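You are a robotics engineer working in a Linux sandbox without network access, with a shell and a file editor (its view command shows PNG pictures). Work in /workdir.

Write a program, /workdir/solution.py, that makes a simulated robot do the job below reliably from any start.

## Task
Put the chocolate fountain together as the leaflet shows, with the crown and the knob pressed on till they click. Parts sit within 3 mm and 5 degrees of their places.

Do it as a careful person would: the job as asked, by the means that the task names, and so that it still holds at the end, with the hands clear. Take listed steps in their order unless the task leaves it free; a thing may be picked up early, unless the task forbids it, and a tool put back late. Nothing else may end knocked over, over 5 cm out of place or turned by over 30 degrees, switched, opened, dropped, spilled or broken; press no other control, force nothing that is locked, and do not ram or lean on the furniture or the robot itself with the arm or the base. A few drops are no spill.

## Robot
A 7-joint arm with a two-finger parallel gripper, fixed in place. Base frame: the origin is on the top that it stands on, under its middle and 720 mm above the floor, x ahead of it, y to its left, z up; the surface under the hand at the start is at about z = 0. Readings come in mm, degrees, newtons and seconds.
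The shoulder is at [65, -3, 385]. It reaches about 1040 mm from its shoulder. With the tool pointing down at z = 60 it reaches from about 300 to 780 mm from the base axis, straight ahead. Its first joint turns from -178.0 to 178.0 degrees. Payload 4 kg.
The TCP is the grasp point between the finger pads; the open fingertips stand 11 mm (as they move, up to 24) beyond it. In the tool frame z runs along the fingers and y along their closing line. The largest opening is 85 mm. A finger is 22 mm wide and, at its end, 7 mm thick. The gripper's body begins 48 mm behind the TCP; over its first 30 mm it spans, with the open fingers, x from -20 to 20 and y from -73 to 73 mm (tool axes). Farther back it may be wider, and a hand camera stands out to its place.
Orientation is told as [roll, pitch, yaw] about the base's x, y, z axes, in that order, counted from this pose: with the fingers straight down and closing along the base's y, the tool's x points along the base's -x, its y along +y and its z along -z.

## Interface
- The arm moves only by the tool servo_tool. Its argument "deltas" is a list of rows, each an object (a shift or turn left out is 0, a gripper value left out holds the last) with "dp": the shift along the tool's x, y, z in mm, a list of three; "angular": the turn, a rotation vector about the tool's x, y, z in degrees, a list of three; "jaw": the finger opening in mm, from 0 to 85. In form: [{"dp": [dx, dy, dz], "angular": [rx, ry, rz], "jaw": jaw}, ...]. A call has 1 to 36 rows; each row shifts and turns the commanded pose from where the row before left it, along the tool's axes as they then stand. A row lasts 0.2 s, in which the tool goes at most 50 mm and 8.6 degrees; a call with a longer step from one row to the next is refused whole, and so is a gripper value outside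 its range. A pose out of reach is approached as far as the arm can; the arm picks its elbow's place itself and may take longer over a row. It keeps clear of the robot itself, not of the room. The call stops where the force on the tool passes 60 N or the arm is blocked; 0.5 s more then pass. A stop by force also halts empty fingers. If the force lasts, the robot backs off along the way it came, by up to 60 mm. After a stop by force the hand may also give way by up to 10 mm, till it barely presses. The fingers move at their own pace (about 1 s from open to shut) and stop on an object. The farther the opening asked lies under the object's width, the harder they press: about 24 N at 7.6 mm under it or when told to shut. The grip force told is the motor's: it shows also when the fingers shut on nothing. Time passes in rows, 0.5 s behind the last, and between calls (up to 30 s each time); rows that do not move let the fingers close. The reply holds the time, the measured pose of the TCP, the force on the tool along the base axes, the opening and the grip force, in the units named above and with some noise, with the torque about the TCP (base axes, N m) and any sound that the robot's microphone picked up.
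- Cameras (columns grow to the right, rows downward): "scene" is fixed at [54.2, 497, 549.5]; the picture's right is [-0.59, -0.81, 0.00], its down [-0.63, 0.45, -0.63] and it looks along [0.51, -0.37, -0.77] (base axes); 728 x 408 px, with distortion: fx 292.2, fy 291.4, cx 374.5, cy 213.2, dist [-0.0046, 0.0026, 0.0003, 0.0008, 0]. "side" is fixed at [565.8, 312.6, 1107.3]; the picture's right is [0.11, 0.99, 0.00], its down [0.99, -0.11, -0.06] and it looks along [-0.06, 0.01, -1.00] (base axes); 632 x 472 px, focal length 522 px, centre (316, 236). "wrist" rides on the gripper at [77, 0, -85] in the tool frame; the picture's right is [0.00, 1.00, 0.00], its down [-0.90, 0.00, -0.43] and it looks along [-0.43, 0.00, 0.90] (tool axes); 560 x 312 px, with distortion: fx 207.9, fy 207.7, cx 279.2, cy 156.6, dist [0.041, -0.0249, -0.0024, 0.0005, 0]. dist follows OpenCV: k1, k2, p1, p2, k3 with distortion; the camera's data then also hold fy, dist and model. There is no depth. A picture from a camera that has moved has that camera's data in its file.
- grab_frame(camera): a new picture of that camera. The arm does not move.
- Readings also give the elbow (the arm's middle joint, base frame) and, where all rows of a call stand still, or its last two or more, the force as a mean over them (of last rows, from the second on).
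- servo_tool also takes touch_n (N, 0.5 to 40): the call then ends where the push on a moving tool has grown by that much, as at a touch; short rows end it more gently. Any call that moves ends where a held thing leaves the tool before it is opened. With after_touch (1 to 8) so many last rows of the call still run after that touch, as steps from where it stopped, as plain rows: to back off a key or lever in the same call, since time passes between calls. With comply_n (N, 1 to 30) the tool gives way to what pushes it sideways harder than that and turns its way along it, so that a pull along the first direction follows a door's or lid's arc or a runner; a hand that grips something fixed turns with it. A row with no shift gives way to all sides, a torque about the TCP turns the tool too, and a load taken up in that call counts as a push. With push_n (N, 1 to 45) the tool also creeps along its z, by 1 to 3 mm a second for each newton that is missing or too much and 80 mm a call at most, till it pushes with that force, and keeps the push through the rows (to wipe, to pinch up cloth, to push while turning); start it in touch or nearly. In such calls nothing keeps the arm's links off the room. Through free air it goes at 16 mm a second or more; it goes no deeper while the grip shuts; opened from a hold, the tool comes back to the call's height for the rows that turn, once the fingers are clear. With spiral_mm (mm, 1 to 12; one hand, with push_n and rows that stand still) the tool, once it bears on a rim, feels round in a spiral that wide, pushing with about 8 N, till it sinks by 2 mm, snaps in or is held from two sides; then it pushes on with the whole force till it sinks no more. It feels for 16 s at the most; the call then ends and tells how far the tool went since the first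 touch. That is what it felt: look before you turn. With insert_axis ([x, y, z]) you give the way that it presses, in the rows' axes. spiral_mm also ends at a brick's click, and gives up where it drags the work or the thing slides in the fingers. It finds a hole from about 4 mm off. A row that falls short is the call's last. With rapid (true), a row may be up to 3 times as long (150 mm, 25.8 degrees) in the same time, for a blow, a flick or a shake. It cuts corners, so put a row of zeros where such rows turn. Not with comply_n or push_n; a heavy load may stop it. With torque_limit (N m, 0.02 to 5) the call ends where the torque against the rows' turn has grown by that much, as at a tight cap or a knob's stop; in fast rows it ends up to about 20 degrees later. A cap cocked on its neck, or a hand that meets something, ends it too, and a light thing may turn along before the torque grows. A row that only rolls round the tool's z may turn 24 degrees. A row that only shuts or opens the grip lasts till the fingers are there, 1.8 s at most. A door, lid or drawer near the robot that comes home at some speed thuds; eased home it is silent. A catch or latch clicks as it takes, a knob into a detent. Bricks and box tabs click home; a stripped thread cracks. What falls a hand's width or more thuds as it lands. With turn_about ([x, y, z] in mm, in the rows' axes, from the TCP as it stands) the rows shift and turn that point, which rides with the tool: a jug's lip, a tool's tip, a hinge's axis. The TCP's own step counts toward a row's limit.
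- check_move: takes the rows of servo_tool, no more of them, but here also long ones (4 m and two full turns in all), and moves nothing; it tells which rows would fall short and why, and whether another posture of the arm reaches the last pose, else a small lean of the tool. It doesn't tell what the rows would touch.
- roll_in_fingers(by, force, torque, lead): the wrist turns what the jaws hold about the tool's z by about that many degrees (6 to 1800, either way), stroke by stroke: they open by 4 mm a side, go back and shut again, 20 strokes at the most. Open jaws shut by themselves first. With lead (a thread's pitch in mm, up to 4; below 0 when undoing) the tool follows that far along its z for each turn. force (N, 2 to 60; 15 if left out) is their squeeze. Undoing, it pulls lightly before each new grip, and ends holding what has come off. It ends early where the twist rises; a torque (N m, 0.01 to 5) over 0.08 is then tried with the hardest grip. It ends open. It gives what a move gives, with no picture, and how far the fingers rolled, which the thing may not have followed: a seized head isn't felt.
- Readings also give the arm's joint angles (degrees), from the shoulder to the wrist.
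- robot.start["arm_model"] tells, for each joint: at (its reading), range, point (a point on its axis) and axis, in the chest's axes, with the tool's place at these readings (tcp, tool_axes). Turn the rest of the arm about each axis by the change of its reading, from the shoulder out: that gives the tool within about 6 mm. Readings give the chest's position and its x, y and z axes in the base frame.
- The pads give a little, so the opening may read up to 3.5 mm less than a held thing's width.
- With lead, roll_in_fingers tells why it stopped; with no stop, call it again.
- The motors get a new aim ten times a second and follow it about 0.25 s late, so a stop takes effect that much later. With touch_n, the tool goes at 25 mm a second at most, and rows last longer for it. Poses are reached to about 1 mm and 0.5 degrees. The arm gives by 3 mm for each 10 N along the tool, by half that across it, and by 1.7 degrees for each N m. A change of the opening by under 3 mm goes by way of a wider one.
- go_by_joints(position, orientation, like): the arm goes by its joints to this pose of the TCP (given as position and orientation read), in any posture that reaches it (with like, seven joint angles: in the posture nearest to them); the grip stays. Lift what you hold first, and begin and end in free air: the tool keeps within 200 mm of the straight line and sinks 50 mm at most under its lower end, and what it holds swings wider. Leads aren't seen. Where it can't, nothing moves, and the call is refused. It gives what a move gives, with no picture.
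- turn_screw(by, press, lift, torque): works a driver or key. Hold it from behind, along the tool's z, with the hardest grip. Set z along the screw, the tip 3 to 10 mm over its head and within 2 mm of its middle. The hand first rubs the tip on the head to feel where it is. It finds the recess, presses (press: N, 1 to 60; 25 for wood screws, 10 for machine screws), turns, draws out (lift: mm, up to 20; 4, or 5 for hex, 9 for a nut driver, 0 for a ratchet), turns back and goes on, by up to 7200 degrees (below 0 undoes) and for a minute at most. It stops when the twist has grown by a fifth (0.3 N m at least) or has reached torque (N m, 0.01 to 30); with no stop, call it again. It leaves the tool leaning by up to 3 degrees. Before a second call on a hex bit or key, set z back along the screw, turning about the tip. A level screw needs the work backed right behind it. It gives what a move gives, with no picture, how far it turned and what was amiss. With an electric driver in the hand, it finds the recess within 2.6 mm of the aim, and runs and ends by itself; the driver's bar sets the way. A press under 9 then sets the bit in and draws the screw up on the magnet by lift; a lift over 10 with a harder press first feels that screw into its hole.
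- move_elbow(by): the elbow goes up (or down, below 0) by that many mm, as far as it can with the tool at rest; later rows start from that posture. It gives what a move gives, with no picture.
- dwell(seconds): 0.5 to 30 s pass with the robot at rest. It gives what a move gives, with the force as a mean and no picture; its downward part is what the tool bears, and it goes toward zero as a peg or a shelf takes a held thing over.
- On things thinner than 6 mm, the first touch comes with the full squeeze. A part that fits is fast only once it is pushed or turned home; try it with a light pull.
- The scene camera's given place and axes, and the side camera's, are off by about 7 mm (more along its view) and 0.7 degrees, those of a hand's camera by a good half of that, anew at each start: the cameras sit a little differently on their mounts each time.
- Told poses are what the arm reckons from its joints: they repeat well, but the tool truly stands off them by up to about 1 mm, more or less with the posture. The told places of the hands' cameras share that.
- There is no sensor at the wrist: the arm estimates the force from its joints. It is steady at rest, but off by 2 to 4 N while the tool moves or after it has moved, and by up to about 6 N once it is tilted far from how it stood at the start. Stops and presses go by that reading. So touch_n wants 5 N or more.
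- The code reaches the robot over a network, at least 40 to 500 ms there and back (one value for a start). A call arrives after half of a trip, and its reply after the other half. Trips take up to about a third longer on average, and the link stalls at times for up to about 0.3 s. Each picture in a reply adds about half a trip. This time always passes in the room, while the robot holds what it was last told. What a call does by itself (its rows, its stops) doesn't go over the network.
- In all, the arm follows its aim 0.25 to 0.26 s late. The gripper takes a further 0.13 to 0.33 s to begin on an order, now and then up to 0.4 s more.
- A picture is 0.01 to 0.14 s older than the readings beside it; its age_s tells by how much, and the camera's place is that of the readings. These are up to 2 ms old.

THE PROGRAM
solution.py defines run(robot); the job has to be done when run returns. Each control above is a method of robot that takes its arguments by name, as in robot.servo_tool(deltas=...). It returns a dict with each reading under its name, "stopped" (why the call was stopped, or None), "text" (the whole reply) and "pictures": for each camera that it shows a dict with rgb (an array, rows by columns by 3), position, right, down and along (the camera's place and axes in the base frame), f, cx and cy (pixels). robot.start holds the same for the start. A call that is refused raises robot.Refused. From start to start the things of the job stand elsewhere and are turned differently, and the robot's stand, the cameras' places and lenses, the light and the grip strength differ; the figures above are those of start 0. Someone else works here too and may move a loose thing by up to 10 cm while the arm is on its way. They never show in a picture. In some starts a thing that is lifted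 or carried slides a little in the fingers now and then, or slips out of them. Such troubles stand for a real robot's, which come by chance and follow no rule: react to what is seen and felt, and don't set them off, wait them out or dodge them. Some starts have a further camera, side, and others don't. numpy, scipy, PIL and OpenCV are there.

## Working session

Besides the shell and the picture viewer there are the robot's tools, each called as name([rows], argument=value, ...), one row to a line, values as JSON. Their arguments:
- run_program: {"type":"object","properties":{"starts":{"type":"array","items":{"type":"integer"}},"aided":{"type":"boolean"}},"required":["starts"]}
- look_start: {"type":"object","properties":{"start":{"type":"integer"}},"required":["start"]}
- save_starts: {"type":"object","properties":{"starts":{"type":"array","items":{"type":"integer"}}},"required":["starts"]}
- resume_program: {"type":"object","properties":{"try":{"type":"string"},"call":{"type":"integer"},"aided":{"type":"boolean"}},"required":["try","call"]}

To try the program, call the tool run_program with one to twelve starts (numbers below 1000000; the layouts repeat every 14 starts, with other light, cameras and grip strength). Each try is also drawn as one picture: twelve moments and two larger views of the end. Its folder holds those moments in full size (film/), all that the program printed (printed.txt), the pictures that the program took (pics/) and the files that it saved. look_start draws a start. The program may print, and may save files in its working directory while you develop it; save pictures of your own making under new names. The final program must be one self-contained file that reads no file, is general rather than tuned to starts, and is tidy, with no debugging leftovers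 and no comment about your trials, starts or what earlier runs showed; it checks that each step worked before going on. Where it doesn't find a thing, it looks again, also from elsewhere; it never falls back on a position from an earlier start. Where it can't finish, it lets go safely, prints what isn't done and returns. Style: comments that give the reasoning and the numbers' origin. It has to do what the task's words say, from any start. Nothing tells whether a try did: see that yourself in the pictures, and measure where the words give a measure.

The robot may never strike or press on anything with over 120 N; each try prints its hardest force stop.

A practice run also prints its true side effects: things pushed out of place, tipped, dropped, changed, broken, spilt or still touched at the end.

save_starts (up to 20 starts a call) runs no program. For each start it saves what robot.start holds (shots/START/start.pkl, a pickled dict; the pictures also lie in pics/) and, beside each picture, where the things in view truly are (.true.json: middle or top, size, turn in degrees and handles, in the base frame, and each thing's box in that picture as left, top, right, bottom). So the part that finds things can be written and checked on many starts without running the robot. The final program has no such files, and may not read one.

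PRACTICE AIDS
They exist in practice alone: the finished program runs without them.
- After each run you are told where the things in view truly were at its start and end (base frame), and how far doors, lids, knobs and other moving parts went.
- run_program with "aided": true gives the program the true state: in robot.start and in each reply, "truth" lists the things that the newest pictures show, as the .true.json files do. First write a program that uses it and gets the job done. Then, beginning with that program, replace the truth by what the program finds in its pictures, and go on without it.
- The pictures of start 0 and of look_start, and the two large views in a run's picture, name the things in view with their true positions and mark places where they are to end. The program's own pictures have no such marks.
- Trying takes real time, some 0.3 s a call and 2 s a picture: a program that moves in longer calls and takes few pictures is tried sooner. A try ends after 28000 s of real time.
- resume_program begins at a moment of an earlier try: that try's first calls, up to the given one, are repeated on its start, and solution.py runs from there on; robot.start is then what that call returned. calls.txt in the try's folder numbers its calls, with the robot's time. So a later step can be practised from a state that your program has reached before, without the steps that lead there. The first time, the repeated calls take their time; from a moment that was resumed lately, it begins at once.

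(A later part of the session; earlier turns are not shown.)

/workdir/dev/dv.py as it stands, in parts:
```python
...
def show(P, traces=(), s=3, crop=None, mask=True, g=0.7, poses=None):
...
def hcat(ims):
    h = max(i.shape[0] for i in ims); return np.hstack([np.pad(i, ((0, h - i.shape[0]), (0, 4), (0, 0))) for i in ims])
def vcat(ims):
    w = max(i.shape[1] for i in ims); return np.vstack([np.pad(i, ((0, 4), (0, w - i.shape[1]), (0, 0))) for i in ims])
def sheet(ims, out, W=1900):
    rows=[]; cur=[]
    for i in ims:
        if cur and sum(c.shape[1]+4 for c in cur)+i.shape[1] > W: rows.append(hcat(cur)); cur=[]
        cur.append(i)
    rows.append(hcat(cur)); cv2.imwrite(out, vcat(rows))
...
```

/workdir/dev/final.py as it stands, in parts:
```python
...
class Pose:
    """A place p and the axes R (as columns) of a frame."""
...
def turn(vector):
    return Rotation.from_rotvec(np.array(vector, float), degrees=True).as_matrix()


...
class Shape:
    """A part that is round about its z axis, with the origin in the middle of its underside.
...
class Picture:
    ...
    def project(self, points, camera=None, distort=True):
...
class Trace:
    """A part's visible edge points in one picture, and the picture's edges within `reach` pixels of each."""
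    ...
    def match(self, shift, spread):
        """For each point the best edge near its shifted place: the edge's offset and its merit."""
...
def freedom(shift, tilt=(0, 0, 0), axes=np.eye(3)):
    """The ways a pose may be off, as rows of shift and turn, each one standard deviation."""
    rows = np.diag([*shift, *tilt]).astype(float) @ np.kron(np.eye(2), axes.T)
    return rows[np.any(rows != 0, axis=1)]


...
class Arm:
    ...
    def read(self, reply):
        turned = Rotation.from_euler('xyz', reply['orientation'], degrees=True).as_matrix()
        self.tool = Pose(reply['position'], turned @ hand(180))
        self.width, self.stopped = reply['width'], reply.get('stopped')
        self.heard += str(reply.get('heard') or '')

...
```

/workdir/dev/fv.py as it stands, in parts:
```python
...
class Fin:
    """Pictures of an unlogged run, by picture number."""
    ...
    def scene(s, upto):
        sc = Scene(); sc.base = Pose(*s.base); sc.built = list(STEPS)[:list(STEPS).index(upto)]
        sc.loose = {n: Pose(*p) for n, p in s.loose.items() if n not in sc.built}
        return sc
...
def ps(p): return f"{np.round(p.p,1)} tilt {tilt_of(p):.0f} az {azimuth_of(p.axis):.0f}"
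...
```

View /workdir/v/a.png

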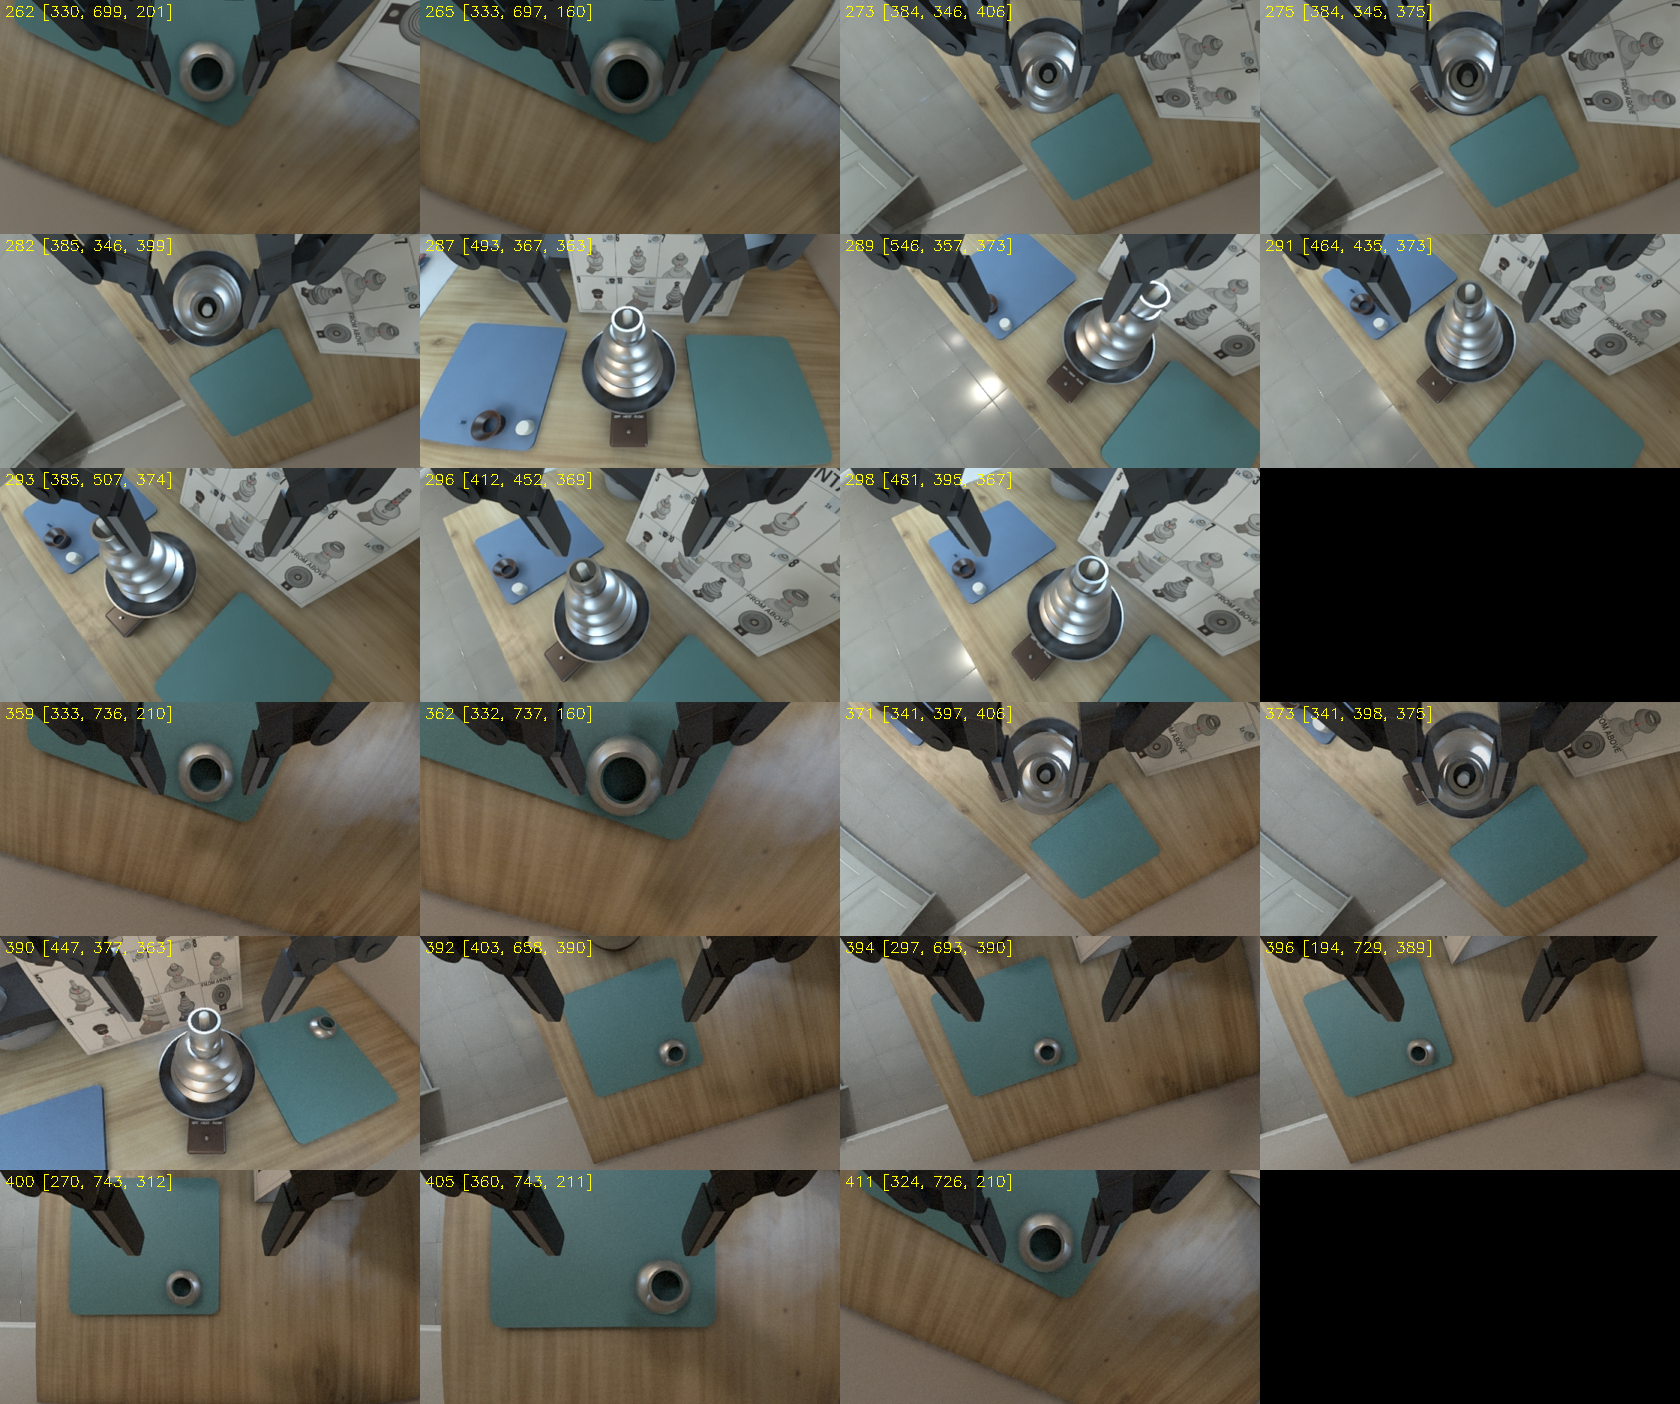

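```bash
cd /workdir && python3 - <<'E'
import cv2,numpy as np,glob,os
ims=[]
for r in range(200,212):
    ns=sorted(int(os.path.basename(f).split('_')[0]) for f in glob.glob(f'runs/023_start{r}/pics/*_wrist.png'))
    im=(255*(cv2.imread(f'runs/023_start{r}/pics/{ns[5]:03d}_wrist.png')/255.)**0.75).astype(np.uint8)[::-1,::-1]
    ims.append(im[:230,:400].copy())
cv2.imwrite('v/a.png',np.vstack([np.hstack(ims[i:i+4]) for i in range(0,12,4)]))
E
cat dev/held.py | head -30; ls dev/bench.py && head -30 dev/bench.py
```

```text
exec(open('/workdir/dev/dv.py').read())
import collections
A=collections.defaultdict(list)
G={'auger':'basin','tower':'basin','knob':'base','basin':'base'}
for d in sys.argv[1:]:
    meta=pickle.load(open(d+'/meta.pkl','rb')); first={}
    for m,nx in zip(meta,meta[1:]):
        n=m['held']
        if not n: continue
        first.setdefault(n,Pose(*m['in_hand']))
        if nx['held'] or n not in nx['built']: continue   # last station only
        T={t['name']:t for t in m['truth']}; tool=Pose(*m['tool']); g=G.get(n,'tower')
        if TN[n] not in T or TN[g] not in T: continue
        th=np.array(T[TN[n]]['centre']); tg=np.array(T[TN[g]]['centre'])
        if g=='base': tg=tg-32*heading(T[TN[g]]['yaw']-90)
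        h=SHAPES[n].height/2; b=np.array(nx['base'][0]); x=heading(azimuth_of(-tool.R[:,1])-90); R=np.array([x,np.cross(UP,x)])
        A[n].append(np.r_[R@((tool*Pose(*nx['in_hand']))(UP*h)-b-(th-tg)), R@((tool*first[n])(UP*h)-b-(th-tg))])
for n,v in A.items():
    v=np.array(v); print(f'{n:14}',len(v),'fit mean',v.mean(0)[:2].round(2),'sd',v.std(0)[:2].round(2),'| pick mean',v.mean(0)[2:].round(2),'sd',v.std(0)[2:].round(2))
dev/bench.py
exec(open('/workdir/dev/dv.py').read())
import collections
gains=eval(sys.argv[1]); runs=sys.argv[2].split(','); out=[]
rng=np.random.default_rng(0)
for d in runs:
    r=Run(d)
    for n in list(r.by)[:62]:
        m=r.by[n]; s=Scene(); s.built=list(m['built']); s.loose={k:Pose(*p) for k,p in m['loose'].items()}
        s.base=m['base'] and Pose(*m['base']); s.held=m['held']; s.in_hand=m['in_hand'] and Pose(*m['in_hand'])
        Ps={}
        for g in gains:
            COLOUR_GAIN=g; Ps[g]=r[n]
        P=Ps[gains[0]]
        for name in TN:
            t=truth_pose(P,name)
            if t is None or P.truth[TN[name]]['tilt']>2: continue
            dist=np.linalg.norm(t.p-P.camera.p)
            state='held' if name==s.held else 'built' if name in s.built or name=='base' else 'far' if dist>280 else 'near'
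            if name=='base' and 'basin' in s.built and dist>300: continue
            if state=='built' and name not in ('base','basin','tower') and name!=s.built[-1]: continue
            if state in('far','near') and angle_between(t.p-P.camera.p,P.camera.axis)>30: continue
            if state=='near' and flat_distance(t.p,P.tool.p)<30 and t.p[2]>20: state='verify'
            if state=='built' and flat_distance(t.p,P.tool.p)>130: continue
            off=t.shifted(rng.uniform(15,60)*heading(rng.uniform(0,360)))
            row=[]
            for g in gains:
                f=s.fit(name,t,[Ps[g]],freedom((1.5,1.5,1 if state=='held' else 0.5)))
                if f.count<15 or (f.share<0.5 and state!='built'): break
                ff=s.fit(name,off,[Ps[g]],freedom((3,3,0.5)))
                row.append((f.quality,ff.quality if ff.count>15 and ff.share>.3 else np.nan,*(f.pose.p-t.p)))
```

View /workdir/v/a.png

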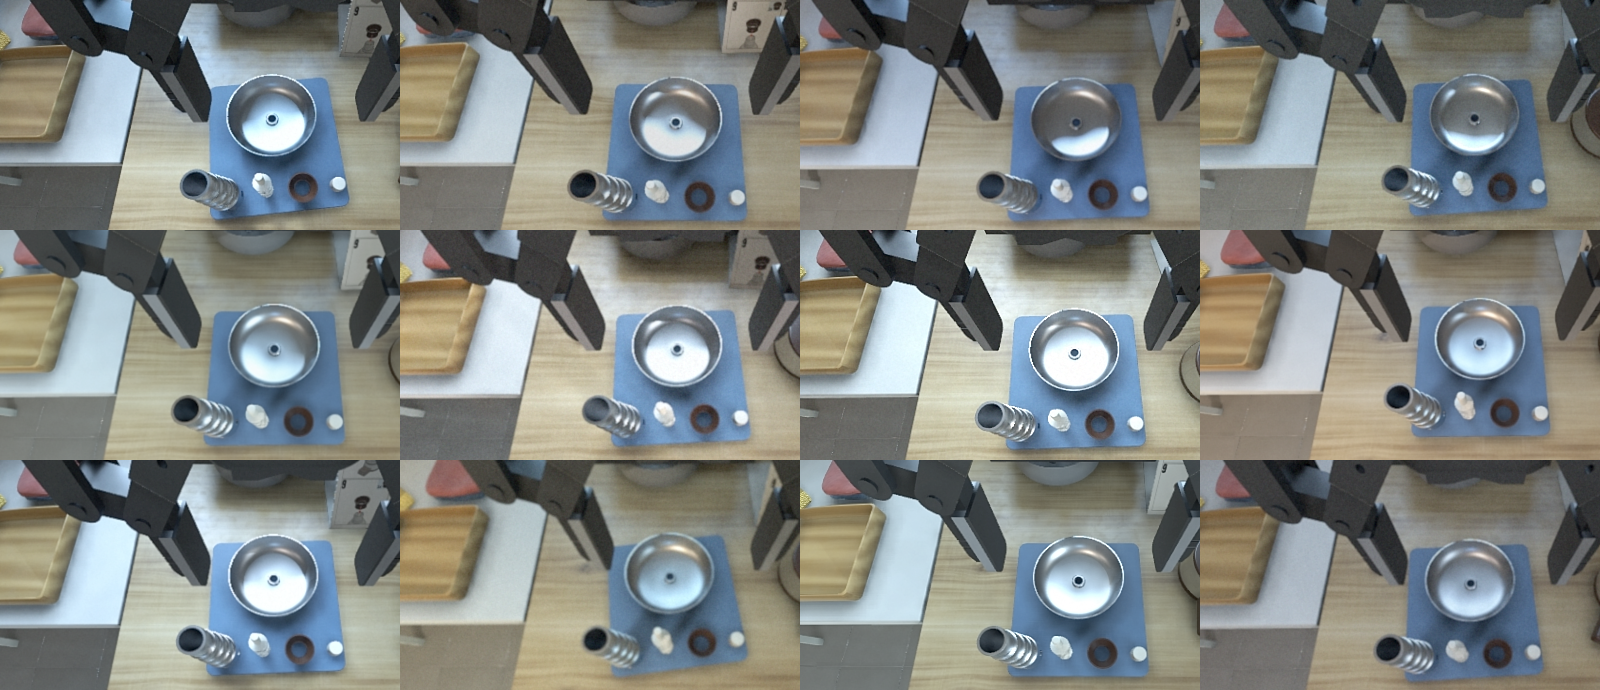

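```bash
cd /workdir && cat > dev/t23.py <<'E'
exec(open('/workdir/dev/fv.py').read())
F=Fin('023_start211'); ims=[]
x,y=np.meshgrid(np.arange(100,620,1.0),np.arange(-560,0,1.0),indexing='ij')
for z in (0,40):
  for n in (129,133,15):
    P=F(n); uv=P.project(np.stack([x,y,z+0*x],-1)).astype(np.float32)
    im=cv2.remap(P.raw[:,:,::-1].copy(),uv,None,cv2.INTER_CUBIC)
    for k in range(0,560,100): im[:,k+60 if k+60<560 else 0]=(0,255,255); 
    for k in range(0,520,100): im[k]=(0,255,255)
    ims.append(im)
cv2.imwrite('v/a.png',vcat([hcat(ims[:3]),hcat(ims[3:])]))
E
python3 dev/t23.py
```

```text
(no output)
```

View /workdir/v/a.png

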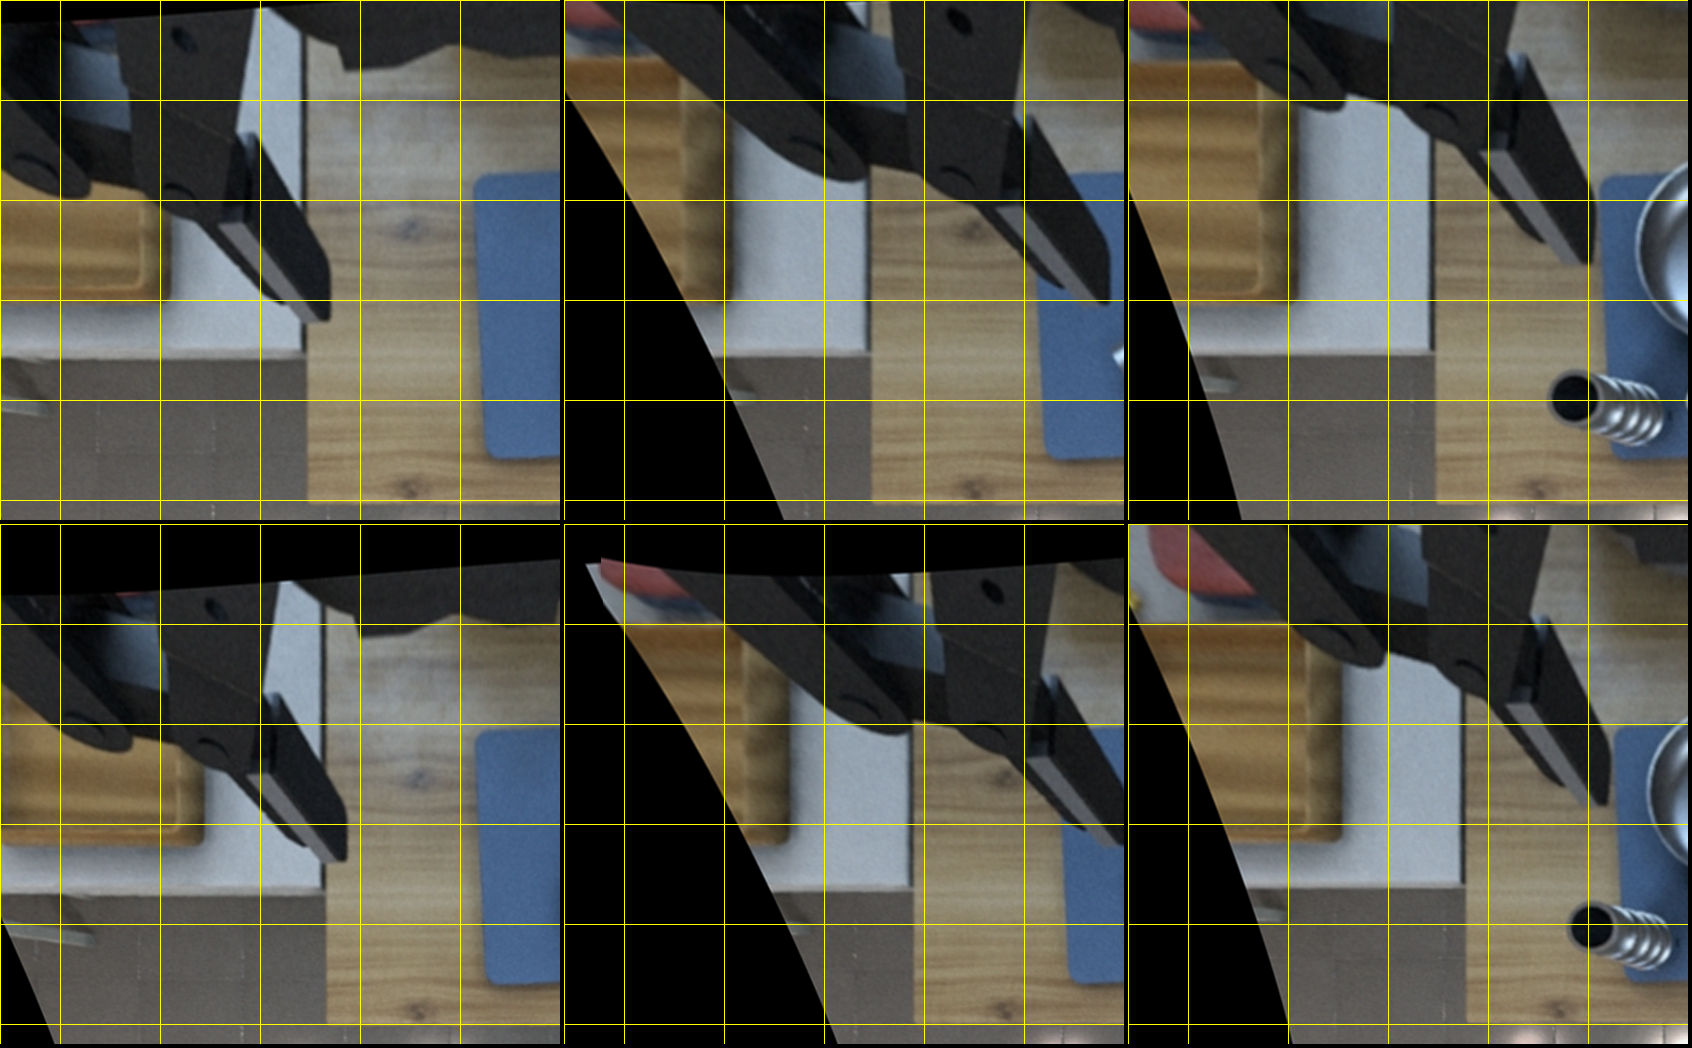

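```bash
cd /workdir && cp -r src dev/src_023 && cat > dev/t24.py <<'E'
exec(open('/workdir/dev/fv.py').read())
F=Fin('023_start205'); sc=F.scene('small tier')
rim,collar=44,22.9; bore=collar-3.45
sec=[(bore,13),(collar,13),(0.4*collar+0.6*rim-2,9),(rim-3.4,0),(rim,0),(rim-1.5,3),(0.4*collar+0.6*rim,11),(collar,16),(collar,25),(bore,25),(bore,13)]
S=Shape(sec,[(rim,0),(rim-3,0),(collar,13),(bore,13),(bore,25)])
pics=[F(n) for n in (316,320,326,330)]+[F(346,63),F(349,63)]
g=Pose([415,460,24.3],turn([180,0,0]))
f=Fit(S,g,pics,freedom((2,2,.5))); print(f.quality,ps(f.pose))
ims=[show(P,[t],s=6,crop='auto',mask=False) for P,t in zip(pics,f.traces)]
sheet(ims,'v/a.png')
for r0,z0 in S.rings:
    best=[]
    for dr in np.arange(-2.5,2.6,0.5):
        for dz in np.arange(-4,4.1,1):
            s=Shape([(0,100),(0.1,100),(0,101)],[(r0+dr,z0+dz)]); q=[]
            for P in pics:
                t=Trace(s,f.pose,P,2); o,m=t.match(np.zeros(len(t.uv)),0.8); q.append(np.mean(m*np.exp(-.5*(o/.7)**2)))
            best.append((round(float(np.mean(q)),2),r0+dr,z0+dz))
    print((r0,z0),[(a,round(float(b),1),float(c)) for a,b,c in sorted(best)[::-1][:5]])
E
python3 dev/t24.py
```

```text
0.4867981174893859 [415.7 460.6  24.5] tilt 180 az -90
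(44, 0) [(0.63, 44.0, 0.0), (0.62, 44.0, -1.0), (0.61, 44.5, 0.0), (0.61, 42.0, 0.0), (0.6, 44.0, 3.0)]
(41, 0) [(0.61, 42.0, 0.0), (0.6, 42.0, -1.0), (0.57, 42.5, -3.0), (0.56, 43.5, 3.0), (0.56, 42.0, -2.0)]
(22.9, 13) [(0.56, 22.4, 13.0), (0.54, 22.9, 14.0), (0.53, 22.9, 13.0), (0.53, 22.4, 14.0), (0.52, 22.4, 12.0)]
(19.45, 13) [(0.65, 19.9, 15.0), (0.63, 19.9, 14.0), (0.61, 19.9, 16.0), (0.6, 19.4, 15.0), (0.59, 19.4, 14.0)]
(19.45, 25) [(0.37, 19.9, 22.0), (0.37, 19.9, 21.0), (0.37, 19.4, 25.0), (0.37, 19.4, 24.0), (0.37, 19.4, 23.0)]
```

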